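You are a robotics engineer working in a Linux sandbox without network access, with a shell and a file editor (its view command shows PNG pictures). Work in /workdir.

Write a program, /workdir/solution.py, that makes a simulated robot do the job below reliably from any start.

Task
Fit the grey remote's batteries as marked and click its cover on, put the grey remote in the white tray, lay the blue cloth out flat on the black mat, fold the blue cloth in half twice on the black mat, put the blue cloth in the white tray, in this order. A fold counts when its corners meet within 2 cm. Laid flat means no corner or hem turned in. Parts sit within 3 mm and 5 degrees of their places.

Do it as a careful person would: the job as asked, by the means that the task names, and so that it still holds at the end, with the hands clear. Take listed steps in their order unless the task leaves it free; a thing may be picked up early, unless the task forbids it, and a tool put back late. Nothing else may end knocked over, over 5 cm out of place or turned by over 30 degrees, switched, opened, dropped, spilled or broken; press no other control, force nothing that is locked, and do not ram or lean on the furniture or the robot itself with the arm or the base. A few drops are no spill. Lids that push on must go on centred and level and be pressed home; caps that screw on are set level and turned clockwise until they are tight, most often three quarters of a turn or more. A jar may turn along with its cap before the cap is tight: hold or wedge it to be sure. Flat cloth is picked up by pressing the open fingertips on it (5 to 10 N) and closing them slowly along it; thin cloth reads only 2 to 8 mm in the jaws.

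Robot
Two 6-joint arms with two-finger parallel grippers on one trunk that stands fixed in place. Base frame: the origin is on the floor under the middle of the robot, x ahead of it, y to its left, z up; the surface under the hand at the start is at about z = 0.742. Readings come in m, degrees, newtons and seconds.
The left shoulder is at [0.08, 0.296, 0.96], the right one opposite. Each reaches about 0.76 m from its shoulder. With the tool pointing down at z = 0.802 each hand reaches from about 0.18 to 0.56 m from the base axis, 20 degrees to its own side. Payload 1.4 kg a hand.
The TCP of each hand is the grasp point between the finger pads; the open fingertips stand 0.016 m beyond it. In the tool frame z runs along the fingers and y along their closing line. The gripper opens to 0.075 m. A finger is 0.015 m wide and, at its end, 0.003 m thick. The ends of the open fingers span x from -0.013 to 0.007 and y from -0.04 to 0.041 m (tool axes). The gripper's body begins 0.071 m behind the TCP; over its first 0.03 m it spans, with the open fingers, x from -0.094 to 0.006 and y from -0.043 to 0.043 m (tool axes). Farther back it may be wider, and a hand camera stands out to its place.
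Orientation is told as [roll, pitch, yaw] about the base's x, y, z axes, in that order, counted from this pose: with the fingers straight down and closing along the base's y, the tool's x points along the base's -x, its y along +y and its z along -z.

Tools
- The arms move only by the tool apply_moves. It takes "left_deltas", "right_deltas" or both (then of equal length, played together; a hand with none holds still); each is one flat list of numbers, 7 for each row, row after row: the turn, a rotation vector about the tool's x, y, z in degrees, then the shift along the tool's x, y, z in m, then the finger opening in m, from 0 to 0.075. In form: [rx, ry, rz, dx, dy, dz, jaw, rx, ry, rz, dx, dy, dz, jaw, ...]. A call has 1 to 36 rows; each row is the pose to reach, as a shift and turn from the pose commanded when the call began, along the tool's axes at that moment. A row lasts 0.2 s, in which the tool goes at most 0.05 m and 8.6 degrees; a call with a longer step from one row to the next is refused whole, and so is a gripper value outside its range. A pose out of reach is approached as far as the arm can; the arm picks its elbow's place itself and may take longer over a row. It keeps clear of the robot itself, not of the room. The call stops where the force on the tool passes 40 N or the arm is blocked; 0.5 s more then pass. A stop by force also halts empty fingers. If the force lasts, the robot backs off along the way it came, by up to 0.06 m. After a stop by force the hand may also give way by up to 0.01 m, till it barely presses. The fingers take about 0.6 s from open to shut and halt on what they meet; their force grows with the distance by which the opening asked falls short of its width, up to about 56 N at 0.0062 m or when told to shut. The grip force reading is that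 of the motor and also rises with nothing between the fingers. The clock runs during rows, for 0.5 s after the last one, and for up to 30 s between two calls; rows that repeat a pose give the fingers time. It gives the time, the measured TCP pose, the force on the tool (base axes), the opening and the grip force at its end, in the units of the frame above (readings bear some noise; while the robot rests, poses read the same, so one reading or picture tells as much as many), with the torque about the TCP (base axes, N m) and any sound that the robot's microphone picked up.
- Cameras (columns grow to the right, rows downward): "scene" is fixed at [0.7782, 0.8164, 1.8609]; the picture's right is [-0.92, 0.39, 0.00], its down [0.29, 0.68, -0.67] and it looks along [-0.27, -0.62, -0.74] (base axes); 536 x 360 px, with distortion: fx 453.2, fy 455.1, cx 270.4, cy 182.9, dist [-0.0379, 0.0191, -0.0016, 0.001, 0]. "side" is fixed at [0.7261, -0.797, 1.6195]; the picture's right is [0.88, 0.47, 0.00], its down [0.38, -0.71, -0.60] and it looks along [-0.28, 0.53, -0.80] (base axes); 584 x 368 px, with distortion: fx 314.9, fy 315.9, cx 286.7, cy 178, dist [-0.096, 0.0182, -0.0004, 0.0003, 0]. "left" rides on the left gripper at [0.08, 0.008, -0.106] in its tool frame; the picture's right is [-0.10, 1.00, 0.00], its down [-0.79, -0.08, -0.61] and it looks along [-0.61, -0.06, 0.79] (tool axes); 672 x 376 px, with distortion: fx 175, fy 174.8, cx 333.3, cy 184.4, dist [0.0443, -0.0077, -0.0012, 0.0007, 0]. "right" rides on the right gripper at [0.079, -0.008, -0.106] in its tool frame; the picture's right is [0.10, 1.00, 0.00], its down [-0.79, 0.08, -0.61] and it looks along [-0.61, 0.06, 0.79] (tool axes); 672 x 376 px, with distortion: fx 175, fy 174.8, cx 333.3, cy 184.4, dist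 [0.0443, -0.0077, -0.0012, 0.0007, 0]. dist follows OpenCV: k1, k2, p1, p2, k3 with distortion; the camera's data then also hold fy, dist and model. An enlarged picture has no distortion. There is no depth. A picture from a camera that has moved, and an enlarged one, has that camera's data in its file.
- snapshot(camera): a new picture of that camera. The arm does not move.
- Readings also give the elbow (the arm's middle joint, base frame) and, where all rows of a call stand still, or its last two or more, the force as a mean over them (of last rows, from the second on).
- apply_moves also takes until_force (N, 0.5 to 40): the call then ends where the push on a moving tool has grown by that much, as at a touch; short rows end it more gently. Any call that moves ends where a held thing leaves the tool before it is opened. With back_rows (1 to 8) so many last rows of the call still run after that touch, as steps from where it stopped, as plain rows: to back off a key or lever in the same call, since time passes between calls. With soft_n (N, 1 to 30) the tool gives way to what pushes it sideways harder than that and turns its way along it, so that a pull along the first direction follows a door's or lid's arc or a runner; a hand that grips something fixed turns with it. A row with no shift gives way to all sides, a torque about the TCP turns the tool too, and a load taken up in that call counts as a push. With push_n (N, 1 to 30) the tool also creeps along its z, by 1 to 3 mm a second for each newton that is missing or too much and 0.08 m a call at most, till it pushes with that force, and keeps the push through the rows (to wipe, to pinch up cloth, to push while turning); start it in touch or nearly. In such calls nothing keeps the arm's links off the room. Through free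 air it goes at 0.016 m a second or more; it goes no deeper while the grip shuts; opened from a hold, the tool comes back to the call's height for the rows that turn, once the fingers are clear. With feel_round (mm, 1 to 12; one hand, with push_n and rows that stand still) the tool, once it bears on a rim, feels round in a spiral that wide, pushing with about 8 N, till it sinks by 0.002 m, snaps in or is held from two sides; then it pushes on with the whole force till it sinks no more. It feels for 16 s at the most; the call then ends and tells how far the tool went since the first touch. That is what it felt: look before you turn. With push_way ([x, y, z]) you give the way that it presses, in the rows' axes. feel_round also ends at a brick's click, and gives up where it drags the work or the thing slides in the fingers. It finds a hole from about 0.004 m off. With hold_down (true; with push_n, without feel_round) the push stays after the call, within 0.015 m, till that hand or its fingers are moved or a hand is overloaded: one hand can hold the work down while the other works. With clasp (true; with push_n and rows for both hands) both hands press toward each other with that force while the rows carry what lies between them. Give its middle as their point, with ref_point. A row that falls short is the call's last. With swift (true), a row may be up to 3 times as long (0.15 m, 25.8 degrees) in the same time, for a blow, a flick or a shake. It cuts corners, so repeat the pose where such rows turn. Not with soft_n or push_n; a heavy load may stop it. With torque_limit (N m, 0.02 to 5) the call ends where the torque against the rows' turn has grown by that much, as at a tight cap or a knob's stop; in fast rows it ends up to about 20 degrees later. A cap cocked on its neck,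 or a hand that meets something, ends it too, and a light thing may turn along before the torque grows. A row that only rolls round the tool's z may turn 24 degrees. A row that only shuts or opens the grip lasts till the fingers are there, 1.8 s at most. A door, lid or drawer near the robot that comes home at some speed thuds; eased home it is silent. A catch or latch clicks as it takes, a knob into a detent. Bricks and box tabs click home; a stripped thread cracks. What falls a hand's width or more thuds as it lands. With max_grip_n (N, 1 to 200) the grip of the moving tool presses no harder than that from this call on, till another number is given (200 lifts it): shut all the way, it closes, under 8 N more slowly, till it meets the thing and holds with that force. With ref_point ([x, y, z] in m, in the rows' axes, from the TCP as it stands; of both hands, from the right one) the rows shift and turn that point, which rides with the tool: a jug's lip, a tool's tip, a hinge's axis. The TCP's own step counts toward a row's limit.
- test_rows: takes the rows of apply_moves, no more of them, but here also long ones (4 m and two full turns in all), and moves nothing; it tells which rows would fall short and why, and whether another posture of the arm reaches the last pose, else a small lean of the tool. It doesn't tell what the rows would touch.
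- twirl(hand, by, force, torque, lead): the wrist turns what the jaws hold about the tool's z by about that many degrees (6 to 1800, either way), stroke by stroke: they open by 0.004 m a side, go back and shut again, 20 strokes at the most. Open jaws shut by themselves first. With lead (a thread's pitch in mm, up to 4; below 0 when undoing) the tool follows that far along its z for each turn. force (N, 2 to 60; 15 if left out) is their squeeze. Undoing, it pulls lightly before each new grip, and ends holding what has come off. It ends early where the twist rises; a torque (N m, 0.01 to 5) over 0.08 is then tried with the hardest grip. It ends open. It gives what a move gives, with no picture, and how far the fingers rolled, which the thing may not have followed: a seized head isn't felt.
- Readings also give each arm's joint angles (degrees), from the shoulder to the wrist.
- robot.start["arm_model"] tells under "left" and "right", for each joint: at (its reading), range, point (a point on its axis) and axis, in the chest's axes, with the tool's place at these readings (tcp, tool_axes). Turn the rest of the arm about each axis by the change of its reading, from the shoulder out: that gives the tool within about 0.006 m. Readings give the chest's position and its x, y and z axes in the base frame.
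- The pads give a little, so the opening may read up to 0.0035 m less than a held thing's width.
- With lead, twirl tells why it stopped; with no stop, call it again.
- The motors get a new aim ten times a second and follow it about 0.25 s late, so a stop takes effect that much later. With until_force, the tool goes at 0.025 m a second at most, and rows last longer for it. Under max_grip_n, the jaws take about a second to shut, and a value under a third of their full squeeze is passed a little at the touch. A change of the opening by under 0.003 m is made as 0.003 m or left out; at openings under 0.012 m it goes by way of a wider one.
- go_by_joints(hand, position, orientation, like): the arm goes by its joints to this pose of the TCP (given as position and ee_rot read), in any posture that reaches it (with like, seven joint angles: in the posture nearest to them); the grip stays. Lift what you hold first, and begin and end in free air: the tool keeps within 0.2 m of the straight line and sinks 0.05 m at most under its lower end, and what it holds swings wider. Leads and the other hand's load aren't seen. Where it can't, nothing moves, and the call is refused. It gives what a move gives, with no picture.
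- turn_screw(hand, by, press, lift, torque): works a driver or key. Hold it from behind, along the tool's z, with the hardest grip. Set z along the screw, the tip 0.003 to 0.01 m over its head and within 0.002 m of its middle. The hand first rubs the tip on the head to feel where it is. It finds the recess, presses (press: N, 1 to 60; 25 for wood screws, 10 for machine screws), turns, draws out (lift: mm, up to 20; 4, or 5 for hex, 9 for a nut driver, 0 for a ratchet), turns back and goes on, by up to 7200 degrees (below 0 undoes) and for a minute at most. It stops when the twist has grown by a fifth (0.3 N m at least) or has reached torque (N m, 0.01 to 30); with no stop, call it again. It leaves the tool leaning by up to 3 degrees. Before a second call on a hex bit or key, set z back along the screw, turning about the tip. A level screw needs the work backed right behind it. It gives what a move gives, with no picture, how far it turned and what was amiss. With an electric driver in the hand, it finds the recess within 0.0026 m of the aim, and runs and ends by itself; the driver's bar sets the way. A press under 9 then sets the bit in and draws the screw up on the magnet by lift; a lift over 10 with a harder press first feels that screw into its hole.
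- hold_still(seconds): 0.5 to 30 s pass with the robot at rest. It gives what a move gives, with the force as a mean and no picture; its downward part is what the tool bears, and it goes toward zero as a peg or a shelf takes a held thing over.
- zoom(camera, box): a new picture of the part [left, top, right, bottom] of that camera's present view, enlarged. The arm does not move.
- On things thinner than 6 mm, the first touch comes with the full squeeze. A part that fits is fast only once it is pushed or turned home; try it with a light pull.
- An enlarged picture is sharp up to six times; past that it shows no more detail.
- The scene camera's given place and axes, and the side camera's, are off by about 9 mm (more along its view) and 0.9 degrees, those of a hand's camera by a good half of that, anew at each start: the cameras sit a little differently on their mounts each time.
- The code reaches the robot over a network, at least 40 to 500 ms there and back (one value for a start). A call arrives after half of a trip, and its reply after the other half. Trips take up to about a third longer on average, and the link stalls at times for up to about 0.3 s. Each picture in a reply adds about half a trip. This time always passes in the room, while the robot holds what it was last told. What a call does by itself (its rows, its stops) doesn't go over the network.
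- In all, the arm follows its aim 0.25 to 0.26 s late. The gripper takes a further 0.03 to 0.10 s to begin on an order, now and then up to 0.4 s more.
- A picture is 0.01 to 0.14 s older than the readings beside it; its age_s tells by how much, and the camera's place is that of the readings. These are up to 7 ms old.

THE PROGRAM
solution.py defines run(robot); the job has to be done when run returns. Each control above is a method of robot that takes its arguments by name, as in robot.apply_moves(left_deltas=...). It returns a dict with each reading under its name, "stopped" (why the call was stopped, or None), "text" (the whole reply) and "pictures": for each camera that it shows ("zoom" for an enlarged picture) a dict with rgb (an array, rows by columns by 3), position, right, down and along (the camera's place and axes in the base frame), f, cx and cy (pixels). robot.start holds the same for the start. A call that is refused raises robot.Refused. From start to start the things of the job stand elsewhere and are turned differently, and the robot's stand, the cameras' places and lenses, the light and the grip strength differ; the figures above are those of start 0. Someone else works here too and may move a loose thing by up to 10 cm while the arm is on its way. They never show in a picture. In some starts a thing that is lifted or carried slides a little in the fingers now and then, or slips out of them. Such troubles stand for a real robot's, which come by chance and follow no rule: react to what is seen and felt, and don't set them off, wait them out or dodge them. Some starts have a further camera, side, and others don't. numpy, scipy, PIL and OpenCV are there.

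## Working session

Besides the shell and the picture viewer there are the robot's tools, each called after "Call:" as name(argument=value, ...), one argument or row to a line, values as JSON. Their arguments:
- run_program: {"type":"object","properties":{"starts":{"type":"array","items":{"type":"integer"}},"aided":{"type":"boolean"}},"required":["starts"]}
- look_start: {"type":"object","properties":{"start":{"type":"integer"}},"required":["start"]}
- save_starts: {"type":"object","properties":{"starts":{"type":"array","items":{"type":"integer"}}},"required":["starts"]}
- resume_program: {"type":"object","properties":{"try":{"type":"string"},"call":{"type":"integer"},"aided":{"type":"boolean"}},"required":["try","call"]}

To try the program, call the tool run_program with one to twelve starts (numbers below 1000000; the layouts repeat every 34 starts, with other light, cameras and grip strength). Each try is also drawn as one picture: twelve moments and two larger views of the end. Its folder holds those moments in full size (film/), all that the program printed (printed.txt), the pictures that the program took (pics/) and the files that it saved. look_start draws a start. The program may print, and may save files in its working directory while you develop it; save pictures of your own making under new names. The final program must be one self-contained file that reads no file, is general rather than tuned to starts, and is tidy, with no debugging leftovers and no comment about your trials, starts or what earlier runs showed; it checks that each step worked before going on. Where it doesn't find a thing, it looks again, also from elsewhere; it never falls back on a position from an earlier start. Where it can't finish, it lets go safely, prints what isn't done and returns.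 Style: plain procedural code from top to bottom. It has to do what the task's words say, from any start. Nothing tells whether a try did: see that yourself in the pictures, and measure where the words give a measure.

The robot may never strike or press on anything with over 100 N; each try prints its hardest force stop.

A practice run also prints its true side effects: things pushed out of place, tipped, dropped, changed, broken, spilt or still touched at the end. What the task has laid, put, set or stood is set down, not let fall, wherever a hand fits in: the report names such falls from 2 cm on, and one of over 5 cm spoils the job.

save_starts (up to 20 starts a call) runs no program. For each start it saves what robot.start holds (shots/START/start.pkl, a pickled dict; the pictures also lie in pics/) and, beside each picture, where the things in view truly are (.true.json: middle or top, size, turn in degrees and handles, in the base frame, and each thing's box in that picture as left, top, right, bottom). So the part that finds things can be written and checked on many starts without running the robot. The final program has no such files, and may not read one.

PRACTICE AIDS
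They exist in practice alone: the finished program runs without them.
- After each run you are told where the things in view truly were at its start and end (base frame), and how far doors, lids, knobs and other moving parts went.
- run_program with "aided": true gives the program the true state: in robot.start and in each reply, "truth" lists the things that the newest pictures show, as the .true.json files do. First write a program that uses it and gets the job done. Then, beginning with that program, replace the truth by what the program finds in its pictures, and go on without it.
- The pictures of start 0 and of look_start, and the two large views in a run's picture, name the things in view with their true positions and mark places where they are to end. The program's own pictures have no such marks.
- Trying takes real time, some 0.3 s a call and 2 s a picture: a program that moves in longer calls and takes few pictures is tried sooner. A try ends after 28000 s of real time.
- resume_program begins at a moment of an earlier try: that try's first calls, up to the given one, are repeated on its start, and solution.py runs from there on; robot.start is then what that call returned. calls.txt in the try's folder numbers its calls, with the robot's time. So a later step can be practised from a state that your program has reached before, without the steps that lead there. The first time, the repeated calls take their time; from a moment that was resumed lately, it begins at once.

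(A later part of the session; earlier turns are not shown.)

```bash
cd /workdir; cat src/70_hold.py src/75_spread.py
```

```text
# ---------------------------------------------------------------- handling the cloth

OUTSIDE = 0.009  # to scoop up a hem, one fingertip comes down this far outside it and the other on the cloth
LAYER = 0.0008  # the height that each further layer adds under a fingertip
LENGTH = 0.285  # the cloth hangs this far down from two hands that hold its hem


def tips_of(pose):
    return carry(pose, [0, 0, TIP])


def swung(pose, tilt):
    """A pose turned about its fingertips, so that they point along `tilt` by as many degrees more as it is long."""
    return shift(tips_of(pose)) @ twist(np.cross(tilt, Z)) @ shift(-tips_of(pose)) @ pose


def reaching(hand, pose, margin=2):
    """A pose swung outward as far as the arm's reach demands."""
    out = unit(at_height(tips_of(pose) - SHOULDER[hand], 0))
    enough = next((lean for lean in range(0, 121, 8) if room(hand, swung(pose, lean * out)) > margin), 0)
    options = (swung(pose, lean * out) for lean in range(max(enough - 7, 0), enough + 1))
    return next((option for option in options if room(hand, option) > margin), pose)


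def leaning(hand, point, yaw, tilt=np.zeros(3)):
    """The pose with the fingertips at a point, as near to this yaw and tilt as the arm can."""
    azimuth = heading(point - SHOULDER[hand])
    return reaching(hand, swung(by_tips(tool(point, azimuth + np.clip(wrap(yaw - azimuth), -100, 100))), tilt), 5)


def arms_apart(poses):
    return apart(*(np.vstack(balls(hand, joints_for(hand, pose))) for hand, pose in poses.items()))


def pinch_pose(hand, point, yaw):
    """The most upright pose of this yaw with both fingertips on the table about a point; None if there is none."""
    if abs(wrap(yaw - heading(point - SHOULDER[hand]))) < 110:
        for lean in sorted(range(-20, 55, 5), key=abs):
            pose = by_tips(tool(at_height(point, MAT_Z) + 0.007 * abs(np.sin(np.radians(lean))) * (Z + way(yaw)), yaw, lean))
            if reachable(hand, pose, 5):
                return pose
    return None


def scoop_at(corner, yaw, depth=0.031, opening=0.04, layers=1):
    """A way to take a corner: the fingers close along `inward`, on a line that passes `depth` behind its tip."""
    inward = way(yaw + 90) * np.copysign(1, way(yaw + 90) @ corner.inward)
    return SimpleNamespace(tip=corner.tip, behind=corner.inward, yaw=yaw, inward=inward, depth=depth, opening=opening, layers=layers)


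def scoop_pose(hand, points, scoop):
    through = scoop.tip + scoop.depth * scoop.behind
    ahead, aside = (points - through) @ scoop.inward, (points - through) @ way(scoop.yaw)
    hem = ahead[(np.abs(aside) < 0.009) & (ahead > -scoop.depth - 0.015)].min(initial=0)
    return pinch_pose(hand, through + (hem - OUTSIDE + scoop.opening / 2) * scoop.inward, scoop.yaw)


def check_holds(done):
    if min(gap(hand) for hand in S.holds) < 0.0008:
        raise Failed("the cloth slipped out of the fingers")
    if not done:
        raise Failed("an arm was stopped while it led the cloth")


def nip(hand, pose, opening, inward=np.zeros(3), layers=1):
    """Press the open fingertips on the table, close them slowly along it and lift what they have caught a little.

    The finger on the side `inward` pins the layers where it is, and the hand rolls so that the other one stays down
    on the table and takes them all along. Returns where the fingertips met, or None if they are empty."""
    def closed_to(jaw, up=0.0):
        roll = np.degrees(np.arctan(LAYER * (layers - 1) / max(jaw + 0.003, 0.016)))
        return reaching(hand, shift(inward * (opening - jaw) / 2 + up * Z) @ swung(pose, roll * inward))

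    glide(hand, closed_to(opening, 0.06), opening)
    go(hand, closed_to(opening, 0.012), step=0.012, pause=1)
    settle(hand, closed_to(opening, 0.012), 0.002, 2, 0.004)
    if np.linalg.norm((tips_of(now(hand)) - tips_of(pose))[:2]) > 0.012:
        raise Failed(f"the {hand} hand cannot get at the cloth")
    go(hand, closed_to(opening, -0.003), step=0.005, pause=1); peek(hand)
    press(hand, 8)
    push = bearing(hand, S.link[hand], 3.2 * inward - 8 * Z) - joints_for(hand, closed_to(opening))
    for _ in range(3):
        jaws = [*np.arange(gap(hand) - 0.005, 0.008, -0.005), 0]
        if play({hand: [joints_for(hand, closed_to(jaw)) + push for jaw in jaws]}, {hand: jaws}, max_grip_n=200):
            break
    grip(hand, 0, max_grip_n=45); off = (place(now(hand)) - place(closed_to(0))) * 1000
    met = tips_of(now(hand))
    press(hand, 0)
    go(hand, closed_to(0, 0.012), step=0.006)
    resync(hand); peek(hand); DBG('  nip', hand, opening, 'gap', gap(hand), 'in %.0f up %.0f' % (off @ inward, off[2]))
    return met if gap(hand) > 0.0008 else None


def above(hand, pose, subject, height=0.075):
    """A pose above a pinch from which the camera also sees the point `subject`."""
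    backward = unit(at_height(pose[:3, 0], 0))
    return reaching(hand, shift(height * Z + max((subject - tips_of(pose)) @ backward - 0.012, 0) * backward) @ pose)


def look_at_corner(hand, pose, tip, inward, leeway, reach=0.05, jaw=None):
    """Look closely at a corner from above a pose. Returns its tip and the cloth's points about it."""
    rise(hand, MAT_Z + 0.07)
    travel(hand, above(hand, pose, tip), jaw, pause=1)
    points = blue_near(hand, tip, reach)
    found = tip_of(points[np.linalg.norm(points - tip, axis=1) < 0.05], tip, inward); PEEK[0] and mark(LAST[0], [tip, found])
    if np.linalg.norm(found - tip) > leeway:
        raise Failed("the cloth has moved")
    return found, points


def take(hand, cloth, scoop, leeway=0.035):
    """Scoop up a corner, after a close look at where it lies by now. Returns how wide a hem the fingers hold."""
    points = cloth.points
    for _ in range(3):
        pose = scoop_pose(hand, points, scoop)
        if pose is None:
            break
        scoop.tip, points = look_at_corner(hand, pose, scoop.tip, scoop.behind, leeway, 0.04 + scoop.depth, scoop.opening)
        pose = scoop_pose(hand, points, scoop)
        met = None if pose is None else nip(hand, pose, scoop.opening, scoop.inward, scoop.layers)
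        if met is not None:
            S.holds.append(hand)
            return (met - tips_of(pose)) @ scoop.inward + scoop.opening / 2 - OUTSIDE
        scoop.opening, scoop.depth, leeway = min(scoop.opening + 0.01, OPEN), scoop.depth + 0.004, 0.04
    raise Failed("the cloth could not be pinched")


def station(point, height, facing, span=0.0, roll=0.0):
    """Where the cloth is held up: across the way `facing`, with the hands `span` apart and their tips swung that way by `roll`."""
    return np.r_[at_height(point, MAT_Z + height), facing, span, roll]


def hold_poses(row, hands):
    """The poses of the holding hands at a station. Two hands lean away from each other when they are close."""
    middle, facing, span, roll = row[:3], *row[3:]
    poses = {}
    for hand in hands:
        across = SIDE[hand] * way(facing + 90) * (len(hands) - 1)
        yaw = facing + 90 * SIDE[hand] * (1 if len(hands) == 1 else -1)
        for less in np.arange(roll, -1, -4):
            poses[hand] = leaning(hand, middle + across * span / 2, yaw, less * way(facing) - across * np.interp(span, (0.12, 0.27), (42, 0)))
            if reachable(hand, poses[hand], clear=0.019):
                break
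    return poses


def start_leading(height, least_x=0.0):
    """Bring the holding hands into their carrying attitudes, at a height above where they stand."""
    tips = np.array([fingertips(hand) for hand in HANDS if hand in S.holds])
    facing = heading(tips[0] - tips[-1]) - 90 if len(tips) > 1 else heading(aim(S.holds[0])[:3, 1]) - 90 - 90 * SIDE[S.holds[0]]
    S.station = station(np.maximum(tips.mean(0), [least_x, -1, 0]), height, wrap(facing), 0.95 * np.linalg.norm(tips[0] - tips[-1]))
    done = follow(together({hand: swing(hand, pose, step=0.02) for hand, pose in hold_poses(S.station, S.holds).items()}))
    check_holds(done)


def lead(*stations, step=0.025, pause=0):
    """Lead the held cloth through stations."""
    paths, start = {hand: [] for hand in S.holds}, S.station
    for goal in stations:
        goal = np.r_[goal[:3], start[3] + wrap(goal[3] - start[3]), goal[4:]]
        count = int(np.linalg.norm((goal - start) * [1, 1, 1, 0.004, 1, 0.002]) / step) + 1
        for row in np.linspace(start, goal, count + 1)[1:]:
            for hand, pose in hold_poses(row, S.holds).items():
                paths[hand] += track(hand, [pose])
        start = goal
    S.station = start
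    check_holds(follow(paths, pause=pause))


def measured_span():
    return np.linalg.norm(tips_of(now("left")) - tips_of(now("right")))


def stretch():
    """Draw the hands apart till the cloth holds them back, and return the span at which it is just taut."""
    for span in np.arange(S.station[4] + 0.015, 0.43, 0.018):
        lead(np.r_[S.station[:4], span, 0], pause=1)
        if measured_span() < span - 0.012:
            break
    DBG('   span', round(measured_span(), 3))
    return measured_span() - 0.004


def let_go(backward=1):
    """Open the fingers a little and draw them off, away from the cloth, so that the hem unrolls."""
    back = -backward * way(S.station[3])
    ways = [hold_poses(np.r_[S.station[:3] + far * back + up * Z, S.station[3:5], part * S.station[5]], S.holds)
            for far, up, part in ((0.015, 0.012, 1), (0.02, 0.06, 0.5))]
    hands, S.holds = S.holds, []
    play({hand: [S.command[hand]] * 2 for hand in hands}, {hand: max(gap(hand) + 0.012, 0.016) for hand in hands})
    follow(together({hand: swing(hand, *(poses[hand] for poses in ways), step=0.012) for hand in hands}))


def give_up_holds():
    """After a mishap: lower what is still held onto the mat, let go and lift the hands clear."""
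    S.holds = [hand for hand in S.holds if gap(hand) > 0.0008]
    try:
        height = max([fingertips(hand)[2] - MAT_Z for hand in S.holds], default=0)
        if height > 0.04:
            for hand in set(HANDS) - set(S.holds):
                rise(hand, 0.9)
                park(hand)
            start_leading(height)
            lead(station(work_middle(), height, *S.station[3:5]), station(work_middle(), 0.03, *S.station[3:5]))
    except Failed as trouble:
        print(trouble)
    S.holds = []
    play({hand: [S.command[hand]] * 2 for hand in HANDS}, {hand: 0.04 for hand in HANDS})
    for hand in sorted(HANDS, key=lambda hand: -fingertips(hand)[2]):
        rise(hand, 0.8)


def splay(hand, pose):
    """Flatten the ridge that a pinch has left: press on either side of it and open the fingers."""
    glide_or_fail(hand, shift(0, 0, 0.05) @ pose, shift(0, 0, 0.015) @ pose, jaw=0.03, step=0.012, pause=1)
    glide_or_fail(hand, pose, step=0.005, pause=1)
    press(hand, 7)
    play({hand: [S.command[hand]] * 10}, {hand: np.linspace(0.03, OPEN, 10)})
    unpin(hand)


def slanted(hand, point, height, lean=45):
    """A pose in which the hand leans back toward its shoulder, out of the other one's way."""
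    out = heading(point - SHOULDER[hand])
    return leaning(hand, at_height(point, MAT_Z + height), out, lean * way(out))


def glide_or_fail(hand, *poses, **options):
    if not go(hand, *poses, **options):
        raise Failed(f"the {hand} hand was stopped on the cloth")


def pin(hand, point):
    """Hold the cloth down with the closed fingertips."""
    rise(hand, MAT_Z + 0.06)
    glide(hand, slanted(hand, point, 0.06), 0)
    glide_or_fail(hand, slanted(hand, point, 0.001), step=0.008, pause=1)
    press(hand, 7)


def stroke(hand, start, end):
    """Draw the closed fingertips over the cloth, from one pose on the mat to another."""
    glide(hand, reaching(hand, shift(0, 0, 0.045) @ start), 0)
    glide_or_fail(hand, shift(0, 0, 0.014) @ start, step=0.012)
    glide_or_fail(hand, start, step=0.005, pause=1)
    glide_or_fail(hand, end, step=0.007)
    rise(hand, MAT_Z + 0.05)


def unpin(hand):
    press(hand, 0)
    rise(hand, MAT_Z + 0.08)


# ---------------------------------------------------------------- spreading the cloth

def work_middle():
    """Where the cloth is laid: on the mat, a little toward where both arms reach best."""
    return at_height(place(S.mat) + np.clip([0.48, -0.06, 0] - place(S.mat), [-0.035, -0.03, 0], [0.045, 0.03, 0]), MAT_Z)


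def near_edge():
    return work_middle() - CLOTH / 2 * X


def trail(hand, length):
    """Hang the cloth up from one hand, and lay this length of it across the mat, toward that hand's side."""
    side, height = SIDE[hand], max(length + 0.08, 0.34)
    start = np.array([min(work_middle()[0], 0.48), np.clip(S.mat[1, 3] + 0.015 - side * length / 2, -0.27, 0.25), 0])
    end = start + side * length * Y
    start_leading(0.06)
    lead(station(np.clip(S.station[:3], [0.42, -1, 0], [0.6, 1, 2]), height - 0.08, S.station[3]),
         station(start, height, -90 * side), step=0.035, pause=2); scene(start + 0.95 * Z, 0.3)
    lead(station(start, length + 0.05, -90 * side), station(end - side * 0.06 * Y, 0.08, -90 * side),
         station(end, 0.014, -90 * side, 0, 30), step=0.022)
    let_go()


def fetch_heap():
    """Grab the cloth in its midst wherever it lies, and bring it onto the mat."""
    cloth = find_heap()
    for _ in range(3):
        hand = "left" if cloth.middle[1] > -0.02 else "right"
        park(OTHER[hand])
        points = cloth.core[np.argsort(np.linalg.norm(cloth.core - SHOULDER[hand], axis=1))]
        poses = (pinch_pose(hand, point, heading(point - SHOULDER[hand])) for point in points[len(points) // 3::-25])
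        pose = first((pose for pose in poses if pose is not None), "the cloth is out of reach")
        rise(hand, 0.88)
        travel(hand, above(hand, pose, tips_of(pose), 0.13), 0.05, pause=1)
        before, cloth = cloth, footprint([look(name) for name in (*S.fixed, hand)])
        if cloth is None:
            break
        if np.linalg.norm(cloth.middle - before.middle) < 0.025:
            if nip(hand, pose, 0.05) is None:
                break
            S.holds.append(hand)
            return trail(hand, 0.17)
    raise Failed("the cloth could not be grabbed")


def doubt(corner):
    """How unlike one of the cloth's own corners, lying free, a corner of its outline is."""
    tray = np.abs(carry(inv(S.place["tray"]), corner.tip)[:2]) - THINGS["tray"].half
    return max(corner.angle - 100, 0) / 25 + max(corner.blunt - 0.005, 0) / 0.008 + S.dice.normal(0, 0.15) + 99 * (tray.max() < 0.025)


def scoops(hand, cloth, corner, yaws):
    """The scoops at a corner that the hand can do, with their poses and how far each is from the first yaw and from upright."""
    for yaw in yaws:
        scoop = scoop_at(corner, yaw)
        pose = scoop_pose(hand, cloth.points, scoop)
        if pose is not None:
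            yield scoop, pose, abs(yaw - yaws[0]) / 90 + (1 + pose[2, 2]) * 2


def draw_out(cloth):
    """Hang the cloth up by its sharpest corner and lay it down again, so that its folds fall open."""
    options = [(doubt(corner) - 8 * np.linalg.norm(corner.tip - cloth.middle) + strain / 2, hand, scoop)
               for corner in cloth.corners for hand in HANDS
               for scoop, _, strain in scoops(hand, cloth, corner, heading(corner.tip - SHOULDER[hand]) + np.array([0, 30, -30, 60, -60, 90, -90]))
               if way(scoop.yaw - 90 * SIDE[hand]) @ corner.inward > 0.5]
    if not options:
        return fetch_heap()
    _, hand, scoop = min(options, key=lambda option: option[0]); DBG('draw out', hand, [c.tip is scoop.tip for c in cloth.corners].index(True), round(scoop.yaw), round(_, 2))
    park(OTHER[hand])
    take(hand, cloth, scoop)
    trail(hand, 0.34)


def make_room(hand, pose, scoop, other_pose, other_scoop):
    """Where a hand that has pinched can wait, so that the other one gets at its corner, and the trouble of it; or None."""
    away = unit(at_height(tips_of(pose) - tips_of(other_pose), 0))
    short = max(0.24 - np.linalg.norm(tips_of(pose) - tips_of(other_pose)), 0)
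    others = other_pose, above(OTHER[hand], other_pose, other_scoop.tip)
    for lean, drawn in ((0, 0), (30, 0), (30, short)):
        wait = leaning(hand, tips_of(pose) + drawn * away + (0.012 + lean / 2500) * Z, scoop.yaw, -lean * away)
        if reachable(hand, wait) and all(arms_apart({hand: wait, OTHER[hand]: other}) > 0.045 for other in others):
            return lean / 150 + 4 * drawn + 9 * max(0.28 - tips_of(wait)[0], 0), hand, wait
    return None


def best_pair(cloth, stale):
    """A plan for taking the two corners that most likely end a hem, and its cost."""
    doubts = [doubt(corner) + 1.2 * any(np.linalg.norm((corner.tip - point)[:2]) < 0.06 for point in stale) for corner in cloth.corners]
    pairs = []
    for (left, a), (right, b) in permutations(zip(cloth.corners, doubts), 2):
        length, facing = np.linalg.norm(left.tip - right.tip), wrap(heading(left.tip - right.tip) - 90)
        beyond = ((cloth.points - left.tip) @ way(facing) > 0).mean()
        if 0.12 < length < 0.36 and abs(facing) < 110:
            pairs.append((a + b + min(max(0.29 - length, 0) / 0.07, 1) + max(length - 0.32, 0) / 0.02 + 3 * min(beyond, 1 - beyond)
                          + abs(facing) / 200 + 0.3 * (beyond < 0.5), left, right, facing))
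    best = SimpleNamespace(cost=4, scoops=None)
    for cost, left, right, facing in sorted(pairs, key=lambda pair: pair[0]):
        carried = station(np.maximum((left.tip + right.tip) / 2, [0.33, -1, 0]), 0.09, facing, max(np.linalg.norm(left.tip - right.tip) - 0.04, 0.2))
        if cost > best.cost or not arms_apart(hold_poses(carried, HANDS)) > 0.035:
            continue
        ways = [list(scoops(hand, cloth, corner, facing - SIDE[hand] * np.array([90, 70, 110, 45, 20, 0, -25])))
                for hand, corner in zip(HANDS, (left, right))]
        for (a, pose_a, strain_a), (b, pose_b, strain_b) in sorted(product(*ways), key=lambda both: both[0][2] + both[1][2]):
            total = cost + (strain_a + strain_b) / 2
            if total > best.cost:
                break
            for trouble, hand, wait in filter(None, (make_room("left", pose_a, a, pose_b, b), make_room("right", pose_b, b, pose_a, a))):
                if total + trouble < best.cost:
                    best = SimpleNamespace(cost=total + trouble, scoops={"left": a, "right": b}, first=hand, wait=wait)
    return best if best.scoops else None


def hang_up(point):
    """Lift the cloth that both hands hold clear of the mat, and return the span at which it is taut."""
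    start_leading(0.09, 0.33)
    lead(station(point, LENGTH + 0.05, 0, S.station[4]))
    return stretch()


def lay_down(span, toward):
    """Lay the hanging cloth out, with the hands going toward the robot (1) or away from it (-1). Returns where they let go."""
    end = work_middle() - toward * (CLOTH / 2 - 0.018) * X
    lead(station(end + toward * 0.3 * X, LENGTH + 0.05, 0, span), pause=1)
    lead(*(station(end + toward * along * X, height, 0, span, roll * (toward > 0)) for along, height, roll in
           ((0.3, LENGTH + 0.005, 0), (0.05, 0.06, 20), (0, 0.008, 40))), step=0.018, pause=1)
    points = [fingertips(hand) for hand in HANDS]
    let_go(toward)
    return points


def lay_out(cloth, pair):
    """Hang the cloth up from both hands and lay it down, on that side of them on which it lay."""
    left, right = (pair.scoops[hand].tip for hand in HANDS)
    toward = 1 if np.cross(right - left, cloth.middle - left)[2] > 0 else -1
    park(OTHER[pair.first])
    take(pair.first, cloth, pair.scoops[pair.first])
    check_holds(follow({pair.first: swing(pair.first, pair.wait, step=0.015)}))
    take(OTHER[pair.first], cloth, pair.scoops[OTHER[pair.first]], 0.045)
    span = hang_up(work_middle()); DBG('   toward', toward)
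    return lay_down(span, toward)


def smooth(corner, middle):
    """Stroke a curled corner outward with one hand, while the other one holds the cloth down."""
    out = unit(at_height(corner - middle, 0))
    hand = "left" if out[1] > 0 else "right"
    azimuth = heading(corner - SHOULDER[hand])
    yaw = azimuth + wrap(heading(out) + 90 - azimuth, 180)
    start, end = (leaning(hand, at_height(corner + along * out, MAT_Z - 0.002), yaw) for along in (-0.06, 0.015))
    pins = (corner - back * out for back in np.arange(0.13, 0.34, 0.02))
    point = next((point for point in pins if arms_apart({hand: start, OTHER[hand]: slanted(OTHER[hand], point, 0)}) > 0.05), None)
    if point is None or not (reachable(hand, start) and reachable(hand, end) and reachable(OTHER[hand], slanted(OTHER[hand], point, 0), clear=0.015)):
        return DBG('  cannot smooth', corner)
    park(OTHER[hand])
    rise(hand, MAT_Z + 0.07)
    travel(hand, reaching(hand, shift(0, 0, 0.07) @ start), 0)
    pin(OTHER[hand], point)
    stroke(hand, start, end)
    unpin(OTHER[hand]); tc('smoothed')


def spread_further(cloth):
    """One move toward a flat cloth. Where two hands have gained nothing for a while, it is drawn out anew by one."""
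    memo, outspread = S.spreading, cloth and cloth.area > 0.9
    if outspread:
        corners, short, stray = flaws(cloth)
        S.slack = min(S.slack + 0.001, 0.018)
        if not memo.smoothed and stray < 0.03 and cloth.area > 0.93 and short.max() > 0.009:
            memo.smoothed = True
            for corner in corners[short > 0.009]:
                smooth(corner, cloth.middle)
            return
    memo.smoothed = False
    memo.stalls, memo.area = (0, cloth.area) if cloth and cloth.area > memo.area + 0.04 else (memo.stalls + 1, memo.area)
    patience = 8 if memo.area > 0.9 else 4 if memo.area > 0.8 else 2
    pair = cloth and memo.stalls < patience and best_pair(cloth, [] if outspread and memo.stalls % 3 < 2 else memo.stale)
    if pair:
        DBG('pair', round(pair.cost, 2), pair.first, [([c.tip is s.tip for c in cloth.corners].index(True), round(s.yaw)) for s in pair.scoops.values()], 'stalls', memo.stalls)
        memo.stale = lay_out(cloth, pair)
        return
    forget_spreading()
    if cloth:
        draw_out(cloth)
    else:
        fetch_heap()


def forget_spreading():
    S.spreading = SimpleNamespace(stale=[], area=0, stalls=0, smoothed=False)
```

```bash
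cd /workdir; cat src/80_cloth.py src/90_run.py; cat dev/x.py dev/cl.py dev/full.py dev/dbg.py dev/p.py dev/b.sh
```

```text
# ---------------------------------------------------------------- folding and stowing the cloth

def near_corners(cloth):
    """The cloth's near left and near right corner, and the way across the edge between them, into the cloth."""
    left, right = four_corners(cloth)[1][:2]
    inward = np.cross(Z, unit(right - left))
    return [SimpleNamespace(tip=tip, inward=unit(inward + unit(other - tip))) for tip, other in ((left, right), (right, left))], inward


def fold_once(cloth):
    """Hang the cloth up by its near hem, lay its lower half down away from the robot and bring the hem back over it."""
    corners, inward = near_corners(cloth)
    hems = [take(hand, cloth, scoop_at(corner, heading(inward) - 90 * SIDE[hand])) for hand, corner in zip(HANDS, corners)]; tc('taken')
    near = work_middle()
    near[0] = max(S.mat[0, 3] - 0.17, 0.33)
    span = hang_up(near - 0.04 * X); tc('hung')
    lead(*(station(near + along * X, height, 0, span) for along, height in
           ((-0.04, LENGTH + 0.04), (-0.04, LENGTH + 0.013), (0.235, 0.108), (0.26, 0.088))), step=0.018)
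    lead(station(near + 0.16 * X, 0.122, 0, span), station(near + 0.075 * X, 0.06, 0, span), step=0.015, pause=1); tc('draped')
    tips = []
    for hand in HANDS:
        guess = near + 0.01 * X + SIDE[hand] * CLOTH / 2 * Y
        tips.append(tip_of(blue_near(hand, guess, 0.065), guess, way(-SIDE[hand] * 45))); mark(LAST[0], [guess, tips[-1]])
    DBG('  bottom', np.round(np.array(tips)[:, :2] * 1000).tolist(), np.round(hems, 3))
    short = CLOTH - np.linalg.norm(tips[0] - tips[1])
    if short > 0.04 or abs(tips[0][0] - tips[1][0]) > 0.05:
        lead(station(near + 0.1 * X, LENGTH + 0.04, 0, span))
        lay_down(span, 1)
        raise Failed("the cloth's lower corners did not come to lie flat")
    left, right = (tip + hem * np.cross(unit(tips[0] - tips[1]), Z) for tip, hem in zip(tips, hems))
    middle, facing, span = (left + right) / 2, heading(left - right) - 90, span - np.clip(short, 0.004, 0.015)
    lead(station(middle, 0.03, facing, span, 40), station(middle, 0.008, facing, span, 40), step=0.012, pause=1); tc('placed')
    let_go()


def left_behind(point, half):
    """Whether a layer still lies about a point from which the right hand has lifted the cloth."""
    steps = np.linspace(-half, half, 11)
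    grid = point + box_corners(steps, steps, [0])
    views = [look_closely(name, square(point, 0.05)) for name in (*S.fixed, "right")]; mark(views[-1], [point])
    maps = blue_maps(views, grid); DBG('  behind', np.round((maps > BLUE).mean(1), 2), np.round(np.isfinite(maps).mean(1), 2)); tc('lifted')
    return (~(maps < BLUE).any(0) & (maps > BLUE).any(0)).mean() > 0.3


def fold_again(cloth):
    """Scoop up both layers by the near left corner and turn the left half over like a page."""
    (left, right), inward = near_corners(cloth)
    park("left")
    target, _ = look_at_corner("right", leaning("right", right.tip + 0.025 * inward, heading(inward)), right.tip, right.inward, 0.02)
    scoop = scoop_at(left, heading(inward), P.d2, P.o2, 2)
    hem = take("right", cloth, scoop, 0.02); tc('taken')
    across = np.cross(inward, Z)
    start, facing = fingertips("right"), heading(-across)

    def spot(ahead, back):
        return target + ahead * inward - back * across

    end = spot((start - scoop.tip) @ inward + 0.009, hem + P.k2); DBG('  hem', round(hem, 3), 'left', np.round(scoop.tip * 1000), 'right', np.round(target * 1000), 'end', np.round(end * 1000))
    S.station = station(start, 0.012, facing)
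    arc = [station(start + (end - start) * (1 - np.cos(np.radians(angle))) / 2, 0.014 + 0.1 * np.sin(np.radians(angle)), facing, 0,
                   np.interp(angle, (0, 80, 130, 180), (0, 80, 80, 52))) for angle in np.linspace(0, 180, 15)]
    lead(*arc[1:6], step=0.02, pause=1)
    if left_behind(scoop.tip + 0.025 * left.inward, 0.015):
        lead(*arc[4::-1], step=0.02)
        let_go(); tc('back')
        raise Failed("a layer stayed behind")
    lead(*arc[6:], step=0.02, pause=1); tc('placed'); scene(spot(.07, .07), .12)

    # The flap's far end lags behind, so the left hand sweeps it over, and then holds the flap while the right one lets go.
    sweep = [slanted("left", spot(*at), height, 40) for *at, height in
             ((0.06, 0.16, 0.1), (0.06, 0.16, 0.04), *np.linspace((0.075, 0.12, 0.018), (0.145, 0.01, 0.018), 9))]
    DBG('  apart', [round(arms_apart({'left': p, 'right': aim('right')}) * 1000) for p in sweep], [round(room('left', p)) for p in sweep])
    sweep = list(takewhile(lambda pose: arms_apart({"left": pose, "right": aim("right")}) > P.apart, sweep))
    if len(sweep) < 3:
        raise Failed("the left hand cannot get at the flap")
    travel("left", sweep[0], 0.04)
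    go("left", *sweep[1:], step=0.015); tc('swept'); scene(spot(.07, .07), .12)
    anchor = spot(0.055, 0.115)
    pin("left", anchor); tc('pinned')
    let_go(); tc('off'); scene(spot(.07, .07), .12)
    for ahead in (0.035, 0.14, 0.008):
        out = unit(spot(ahead, 0) - anchor)
        stroke("right", *(hold_poses(station(point, -0.002, facing, 0, 35), ["right"])["right"]
                          for point in (anchor + 0.062 * out, spot(ahead, 0) + 0.02 * out))); tc('stroked'); scene(spot(.07, .07), .12)
    unpin("left")


def astride(points, tip, inward):
    """The point farthest behind a corner's tip about which the open fingers come down on either side of the cloth."""
    across = np.cross(Z, inward)
    for depth in np.arange(0.034, 0.013, -0.002):
        lane = (points[np.abs((points - tip) @ inward - depth) < 0.008] - tip) @ across
        if len(lane) and np.ptp(lane) < OPEN - 0.008:
            return tip + depth * inward + (lane.min() + lane.max()) / 2 * across
    raise Failed("the corners do not lie together")


def stow_cloth(cloth):
    """Pinch the folded cloth's four corners all at once, hang it up by them and lay it into the tray beside the remote."""
    def held(point, height, lean=0):
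        return leaning("right", at_height(point, MAT_Z + height), diagonal, lean * way(diagonal))

    scene(cloth.middle, .12); park("left")
    (_, corner), inward = near_corners(cloth)
    diagonal = heading(corner.inward)
    tip, points = look_at_corner("right", held(corner.tip + 0.024 * corner.inward, 0), corner.tip, corner.inward, 0.02, 0.07, OPEN)
    pose = pinch_pose("right", astride(points, tip, corner.inward), diagonal)
    if pose is None or nip("right", pose, OPEN) is None:
        raise Failed("the folded cloth could not be pinched")
    S.holds = ["right"]
    start = fingertips("right"); tc('taken')
    depth = (start - tip) @ corner.inward; DBG('  depth', round(depth * 1000))
    check_holds(go("right", held(start + 0.02 * corner.inward, 0.05), held(start + 0.045 * corner.inward, 0.09), step=0.015, pause=1))
    if left_behind(tip + 0.018 * corner.inward, 0.008):
        check_holds(go("right", held(start + 0.02 * corner.inward, 0.05), held(start, 0.012), step=0.012, pause=1))
        raise Failed("a layer stayed behind")
    check_holds(go("right", held(cloth.middle, 0.24), step=0.02)); scene(at_height(cloth.middle, .87))
    length = CLOTH / np.sqrt(2) - depth
    for _ in range(3):
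        tray = S.place["tray"]
        diagonal = 45 + wrap(yaw_of(tray), 180)
        end = carry(tray, [-0.033 * np.sign(carry(inv(tray), place(S.place["remote"]))[0]), 0, 0]) - (length - depth) / 2 * way(diagonal) + 0.006 * Y
        check_holds(follow({"right": swing("right", held(end + length * way(diagonal), 0.24))}, pause=2))
        if not tray_has_moved():
            break
    check_holds(go("right", held(end + length * way(diagonal), length + 0.01), held(end + 0.04 * way(diagonal), 0.075, 15),
                   held(end, 0.014), step=0.012, pause=1)); tc('placed')
    S.holds = []
    grip("right", 0.03, pause=2)
    glide_or_fail("right", held(end, 0.06), step=0.012); tc('off')
    splay("right", held(end + 0.026 * way(diagonal), -0.001)); tc('splayed')
    overlook_tray(S.place["tray"]); scene(end + .08 * way(diagonal), .14)
    cloth = footprint(look_over(-1)); DBG('  in tray', cloth and np.round(np.abs(carry(inv(S.place["tray"]), cloth.rim)[:, :2]).max(0) * 1000), cloth and round(cloth.area, 2))
    if cloth is None or (np.abs(carry(inv(S.place["tray"]), cloth.rim)[:, :2]) > np.add(THINGS["tray"].half, 0.004)).any():
        raise Failed("the cloth does not lie in the tray")


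# ---------------------------------------------------------------- the job

def do_cloth():
    """Spread, fold and stow the cloth. Its outline tells after each move how far the job has really come."""
    S.slack, S.dice = 0.009, np.random.default_rng(0)
    forget_spreading()
    folds, repeats, upset = -1, 0, False
    for _ in range(P.n):
        try:
            if upset:
                upset = False
                give_up_holds()
            cloth, before = survey(), folds; tc('  now')
            folds = next((times for times in (folds + 1, folds) if 0 <= times <= 2 and is_folded(cloth, times)), -1)
            repeats = repeats + 1 if folds == before >= 0 else 0
            PEEK[0] = folds >= 0; folds != before and save_state('fold%d_%d' % (folds, S.robot.calls))
            if folds < 0 or repeats > 2:
                folds = -1
                spread_further(cloth)
            else:
                forget_spreading()
                (fold_once, fold_again, stow_cloth)[folds](cloth)
                if folds == 2:
                    return
        except MISHAPS as trouble:
            print(f"{trouble}; trying again"); DBG('MISHAP', trouble if isinstance(trouble, Failed) else traceback.format_exc())
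            upset = True
    raise Failed("too many mishaps")


def look_round():
    get_bearings(); save_state('cal')
    S.table = table_cells(look_over())


def run(robot):
    begin(robot)
    S.place, S.marks, S.aside, S.filled, S.fallen, S.load, S.holds = {}, {}, {}, [], set(), None, []
    to_do = ["fit the batteries", "click the cover on", "put the remote in the tray", "spread, fold and stow the cloth"]
    try:
        attempt(look_round)
        attempt(read_slots)
        for slot in (1, -1):
            attempt(fit_part, "battery", slot)
        to_do.pop(0)
        attempt(fit_part, "cover", 0)
        to_do.pop(0)
        attempt(stow_remote); PEEK[0] = False; save_state('stowed')
        to_do.pop(0)
        do_cloth(); save_state('end')
        print("done")
    except MISHAPS as trouble:
        print(f"{trouble}; not done: {', '.join(to_do)}"); DBG('GIVING UP', traceback.format_exc())
        for let_go_safely in (recover, give_up_holds):
            try:
                let_go_safely()
            except MISHAPS as trouble:
                print(trouble)
def hemshot(hand,tip,inward,tag):
    pose=leaning(hand,at_height(tip-0.0*inward,MAT_Z+0.05),heading(inward))
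    rise(hand,MAT_Z+.05);travel(hand,pose,OPEN,pause=2)
    v=look_closely(hand,square(tip+.02*inward-SIDE[hand]*.015*Y,.04));keep(v,'h'+tag);pickle.dump((tcorners(),tip,inward),open('h'+tag+'.tc','wb'))
def drag(hand,point,by,z):
    azimuth=heading(point-SHOULDER[hand]);yaw=azimuth+wrap(90-azimuth,180)
    a,b=(leaning(hand,at_height(p,MAT_Z+z),yaw) for p in(point,point+by))
    rise(hand,MAT_Z+.05);glide(hand,shift(0,0,.04)@a,0)
    go(hand,shift(0,0,.014)@a,step=.012);go(hand,a,step=.004,pause=1);p0=tips_of(now(hand));F=S.reading[hand+'_contact_force']
    go(hand,b,step=.003,pause=1);p1=tips_of(now(hand));rise(hand,MAT_Z+.04)
    DBG('drag',hand,np.round(by*1000),'z',z,'went',np.round((p1-p0)*1000,1),'at',round((p0[2]-MAT_Z)*1000,1),F);tc('')
@guard
def run(robot):
    bench(robot);PEEK[0]=False
    cloth=survey();tc('start')
    corners,inward=near_corners(cloth)
    for c in corners: smooth(c.tip,c.tip+.15*unit(c.inward+1.2*unit(cloth.middle-c.tip)))
    cloth=survey();corners,inward=near_corners(cloth)
    for h,c in zip(HANDS,corners): hemshot(h,c.tip,inward,h+'0')
    for h,c,z in zip(HANDS,corners,(.002,-.002)):
        p=c.tip+.045*c.inward
        drag(h,p,.012*inward,z);hemshot(h,c.tip,inward,h+'1')
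        drag(h,p+.012*inward,-.012*inward,z);hemshot(h,c.tip,inward,h+'2')
# cloth only; the small parts stay where they are
@guard
def run(robot):
    begin(Spy(robot));S.place,S.filled,S.load,S.holds,S.fallen={},[],None,[],set()
    get_bearings();S.table=table_cells(look_over());PEEK[0]=False
    t=find_tray();S.place['remote']=t@shift(.103,0,0);save_state('stowed')
    do_cloth();save_state('end')
_run=run
@guard
def run(robot):
    _run(Spy(robot))
# ---- development helpers
import pickle, time, os, sys, traceback
np.set_printoptions(precision=4,suppress=True,linewidth=170)
T0=time.time()
def DBG(*a):
    with open('log.txt','a') as f: print('[%5.0f|%4.0f]'%(S.reading['t'],time.time()-T0),*a,file=f)
def save_state(name):
    pickle.dump({k:v for k,v in S.__dict__.items() if k not in('robot',)},open(name+'.pkl','wb'))
    DBG('STATE',name,'call',S.robot.calls)
class Spy:
    def __init__(s,robot,calls=0): s.r=robot;s.calls=calls;s.start=robot.start;s.Refused=robot.Refused;s.last=robot.start;s.truth={}; s.keep(robot.start)
    def keep(s,r):
        for n in {t['name'] for t in r.get('truth',[])}: s.truth[n]=[t for t in r['truth'] if t['name']==n]
    def __getattr__(s,n):
        def f(**k):
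            s.calls+=1;r=getattr(s.r,n)(**k);s.last=r;s.keep(r)
            if n not in('snapshot','zoom','test_rows'):
                ex=[l for l in r['text'].split('\n') if not l.startswith(('t:','left_','right_','chest','left joints','right joints','stops so far'))]
                tag=' '.join(ex)
                for a,b in(('would meet the other arm','MEET'),('held thing left','left tool'),('was blocked','blocked')):
                    if a in tag and 'leant' not in tag: tag=b
                if ex and tag!=s.__dict__.get('tag'): DBG('   >>',s.calls,tag)
                if tag=='blocked' or 'passed its limit' in tag: DBG('   STOP',' '.join(ex)[:200],[(r[h+'_position'],r[h+'_contact_force'],r[h+'_ft_torque'],r[h+'_joint angles'],np.round(S.goal[h])) for h in HANDS])
                s.tag=tag
            return r
        return f
def load_state(robot,path,calls):
    S.__dict__.update(pickle.load(open(path,'rb')));S.robot=Spy(robot,calls)
def truth(name): return S.robot.truth.get(name)
def show(h,tag=''):
    a,n=aim(h),now(h);r=S.reading
    DBG(tag,h,'p',place(n),'err',np.round((place(n)-place(a))*1000,1),np.round(twist_of(n@inv(a)),1),'F',r[h+'_contact_force'],'gap',gap(h),r[h+'_finger_force'],'q',np.round(S.motor[h]))
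def keep(view,name):
    pickle.dump(view,open(name+'.view','wb'));cv2.imwrite(name+'.png',view.rgb[...,::-1]);return view
def guard(f):
    def run(robot):
        try: f(robot)
        except Exception: DBG(traceback.format_exc())
    return run
def W(p):
    m=truth('black mat')[0]['top']; return carry(S.mat@turn(2,wrap(-yaw_of(S.mat),90)+yaw_of(S.mat))@shift(-np.array(m)),p)
def tcorners(): return W(np.array(truth('blue cloth')[0]['own_corners']))
def tcloth(tag=''):
    c=truth('blue cloth')[0];DBG(tag,'cloth',np.round(tcorners(),3).tolist(),'open',c['lies_open'],'top',c['top_z'])
def shot(name,cam,centre,half=0.22):
    v=look_closely(cam,np.array(centre)+box_corners(*[(-half*.7,half*.7)]*3));return keep(v,name)
def overlay(view,things,name=None):
    im=view.rgb[...,::-1].copy()
    for pose,pieces in things:
        for piece in pieces:
            for p in silhouette(view,pose,piece,4)[1]:
                if np.isfinite(p).all(): cv2.circle(im,tuple(np.round(p).astype(int).tolist()),0,(0,255,255),-1)
    if name: cv2.imwrite(name+'.png',im)
    return im
NK=[0]
def keep_fit(view,things):
    NK[0]+=1;overlay(view,[(p,THINGS[n].pieces) for p,n in things],'f%02d'%NK[0])
    pickle.dump((SimpleNamespace(**{k:v for k,v in view.__dict__.items() if k!='shades'}),things),open('f%02d.view'%NK[0],'wb'))
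def tparts():
    look('scene');r=truth('grey remote')[0];R=shift(r['centre'])@turn(2,r['yaw']+180)@shift(0,0,-.011)
    DBG('TRUE',[(n[:3],np.round(carry(inv(R),t['centre'])*1000).tolist(),round(wrap(t['yaw']-r['yaw']+180)),t['tilt']) for n in('red battery','battery cover') for t in truth(n) or []])
def save_state(name):
    pickle.dump({k:v for k,v in S.__dict__.items() if k not in('robot','views')},open(name+'.pkl','wb'))
    DBG('STATE',name,'call',S.robot.calls)
def rec(tag,goal):
    h=S.load.hand;DBG('  ',tag,np.round(place(inv(S.place['remote']@shift(place(goal)))@now(h)@S.load.held)*1000,1),S.reading[h+'_contact_force'])
def tparts():
    if not S.robot.truth: return
    look('scene');r=truth('grey remote')[0];R=shift(r['centre'])@turn(2,r['yaw']+180)@shift(0,0,-.011)
    DBG('TRUE',[(n[:3],np.round(carry(inv(R),t['centre'])*1000).tolist(),round(wrap(t['yaw']-r['yaw']+180)),t['tilt']) for n in('red battery','battery cover') for t in truth(n) or []])
NP=[0]
def pic(im,kind):
    NP[0]+=1;cv2.imwrite('%s%03d.png'%(kind,NP[0]),im);return NP[0]
def mark(view,points):
    im=view.rgb[...,::-1].copy()
    for p,c in zip(points,((0,255,255),(0,0,255),(0,255,0),(255,0,255))):
        if p is not None and np.isfinite(project(view,np.array([p]))).all(): cv2.circle(im,tuple(np.round(project(view,np.array([p]))[0]).astype(int).tolist()),4,c,-1)
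    pic(im,'m')
PEEK=[True]
def peek(hand):
    if PEEK[0]: mark(look_closely(hand,carry(now(hand),box_corners((-0.035,0.035),(-0.04,0.04),(TIP,)))),carry(now(hand),box_corners((0,),(-gap(hand)/2,gap(hand)/2),(TIP,))))
def draw_survey(cloth,views):
    m=place(S.mat) if cloth is None or np.abs(cloth.middle-place(S.mat))[:2].max()<.2 else cloth.middle
    c=.0014;st=np.arange(.27,-.27,-c);g=np.stack(np.broadcast_arrays(m[0]+st[:,None],m[1]+st[None],MAT_Z+.002),-1)
    tops=[np.stack([sample(v.rgb[...,k].astype(np.float32),project(v,g)) for k in(2,1,0)],-1) for v in views]
    im=np.nan_to_num(tops[[v.name for v in views].index('scene')]).astype(np.uint8)
    px=lambda p:(int(round((m[1]+.27-p[1])/c)),int(round((m[0]+.27-p[0])/c)))
    t=truth('blue cloth')
    if t:
        for p in tcorners(): cv2.circle(im,px(p),5,(0,0,255),1)
    if cloth:
        for p in cloth.rim[::2]: cv2.circle(im,px(p),0,(255,255,255),-1)
        for k,v in enumerate(cloth.corners): cv2.circle(im,px(v.tip),2,(0,255,255),-1);cv2.putText(im,str(k),px(v.tip-.02*v.inward+[-.005,.005,0]),0,.45,(0,255,255),1)
        cv2.putText(im,'%.2f'%cloth.area+(' (%.2f)'%t[0]['lies_open'] if t else ''),(5,im.shape[0]-8),0,.6,(255,255,255),1)
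    n=pic(im,'s');pickle.dump((cloth,tcorners() if t else None,t,S.mat,[SimpleNamespace(**{k:v for k,v in w.__dict__.items() if k!='shades'}) for w in views]),open('s%03d.sv'%n,'wb'))
    if cloth: DBG('SURVEY',n,'area %.2f'%cloth.area,[(k,round(v.angle),round(v.blunt*1000)) for k,v in enumerate(cloth.corners)])
def tc(tag):
    if not S.robot.truth: return
    look('scene');p=tcorners();c=truth('blue cloth')[0]
    DBG(tag,np.round(p*1000-[0,0,742]).astype(int).tolist(),'open',c['lies_open'],'top',round(c['top_z']*1000-742),'d',sorted(round(np.linalg.norm(p[i]-p[j])*1000) for i in range(4) for j in range(i)))
def old_state(robot,path,calls):
    load_state(robot,path,calls);S.tint={n:np.ones(3,np.float32) for n in S.lens};S.heard=[];S.holds=[]
    for n in S.lens: learn_tint(look(n))
    S.table=within(S.mat,.3,.5)
LAST=[]
def scene(c,h=.16):
    if PEEK[0]: pic(shot('x','scene',c,h).rgb[...,::-1],'m')
def start_number(): return int(os.getcwd().split('start')[-1])
def bench(robot,run='086'):
    S.__dict__.update(pickle.load(open('/workdir/runs/%s_start%d/stowed.pkl'%(run,start_number()),'rb')));S.robot=Spy(robot,0)
    S.link={};note(robot.start);S.fallen=set();S.unsure=set(HANDS);S.holds=[];S.dice=np.random.default_rng(0);S.slack=.02
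    S.jaw={h:min(gap(h),OPEN) for h in HANDS};S.goal={h:S.link[h].copy() for h in HANDS};S.command={h:S.motor[h].copy() for h in HANDS}
    forget_spreading()
P=SimpleNamespace(d2=.035,o2=.04,k2=.010,apart=.01,n=20)
#!/bin/bash
cd /workdir; cat "$@" > solution.py; python3 -m py_compile solution.py
```

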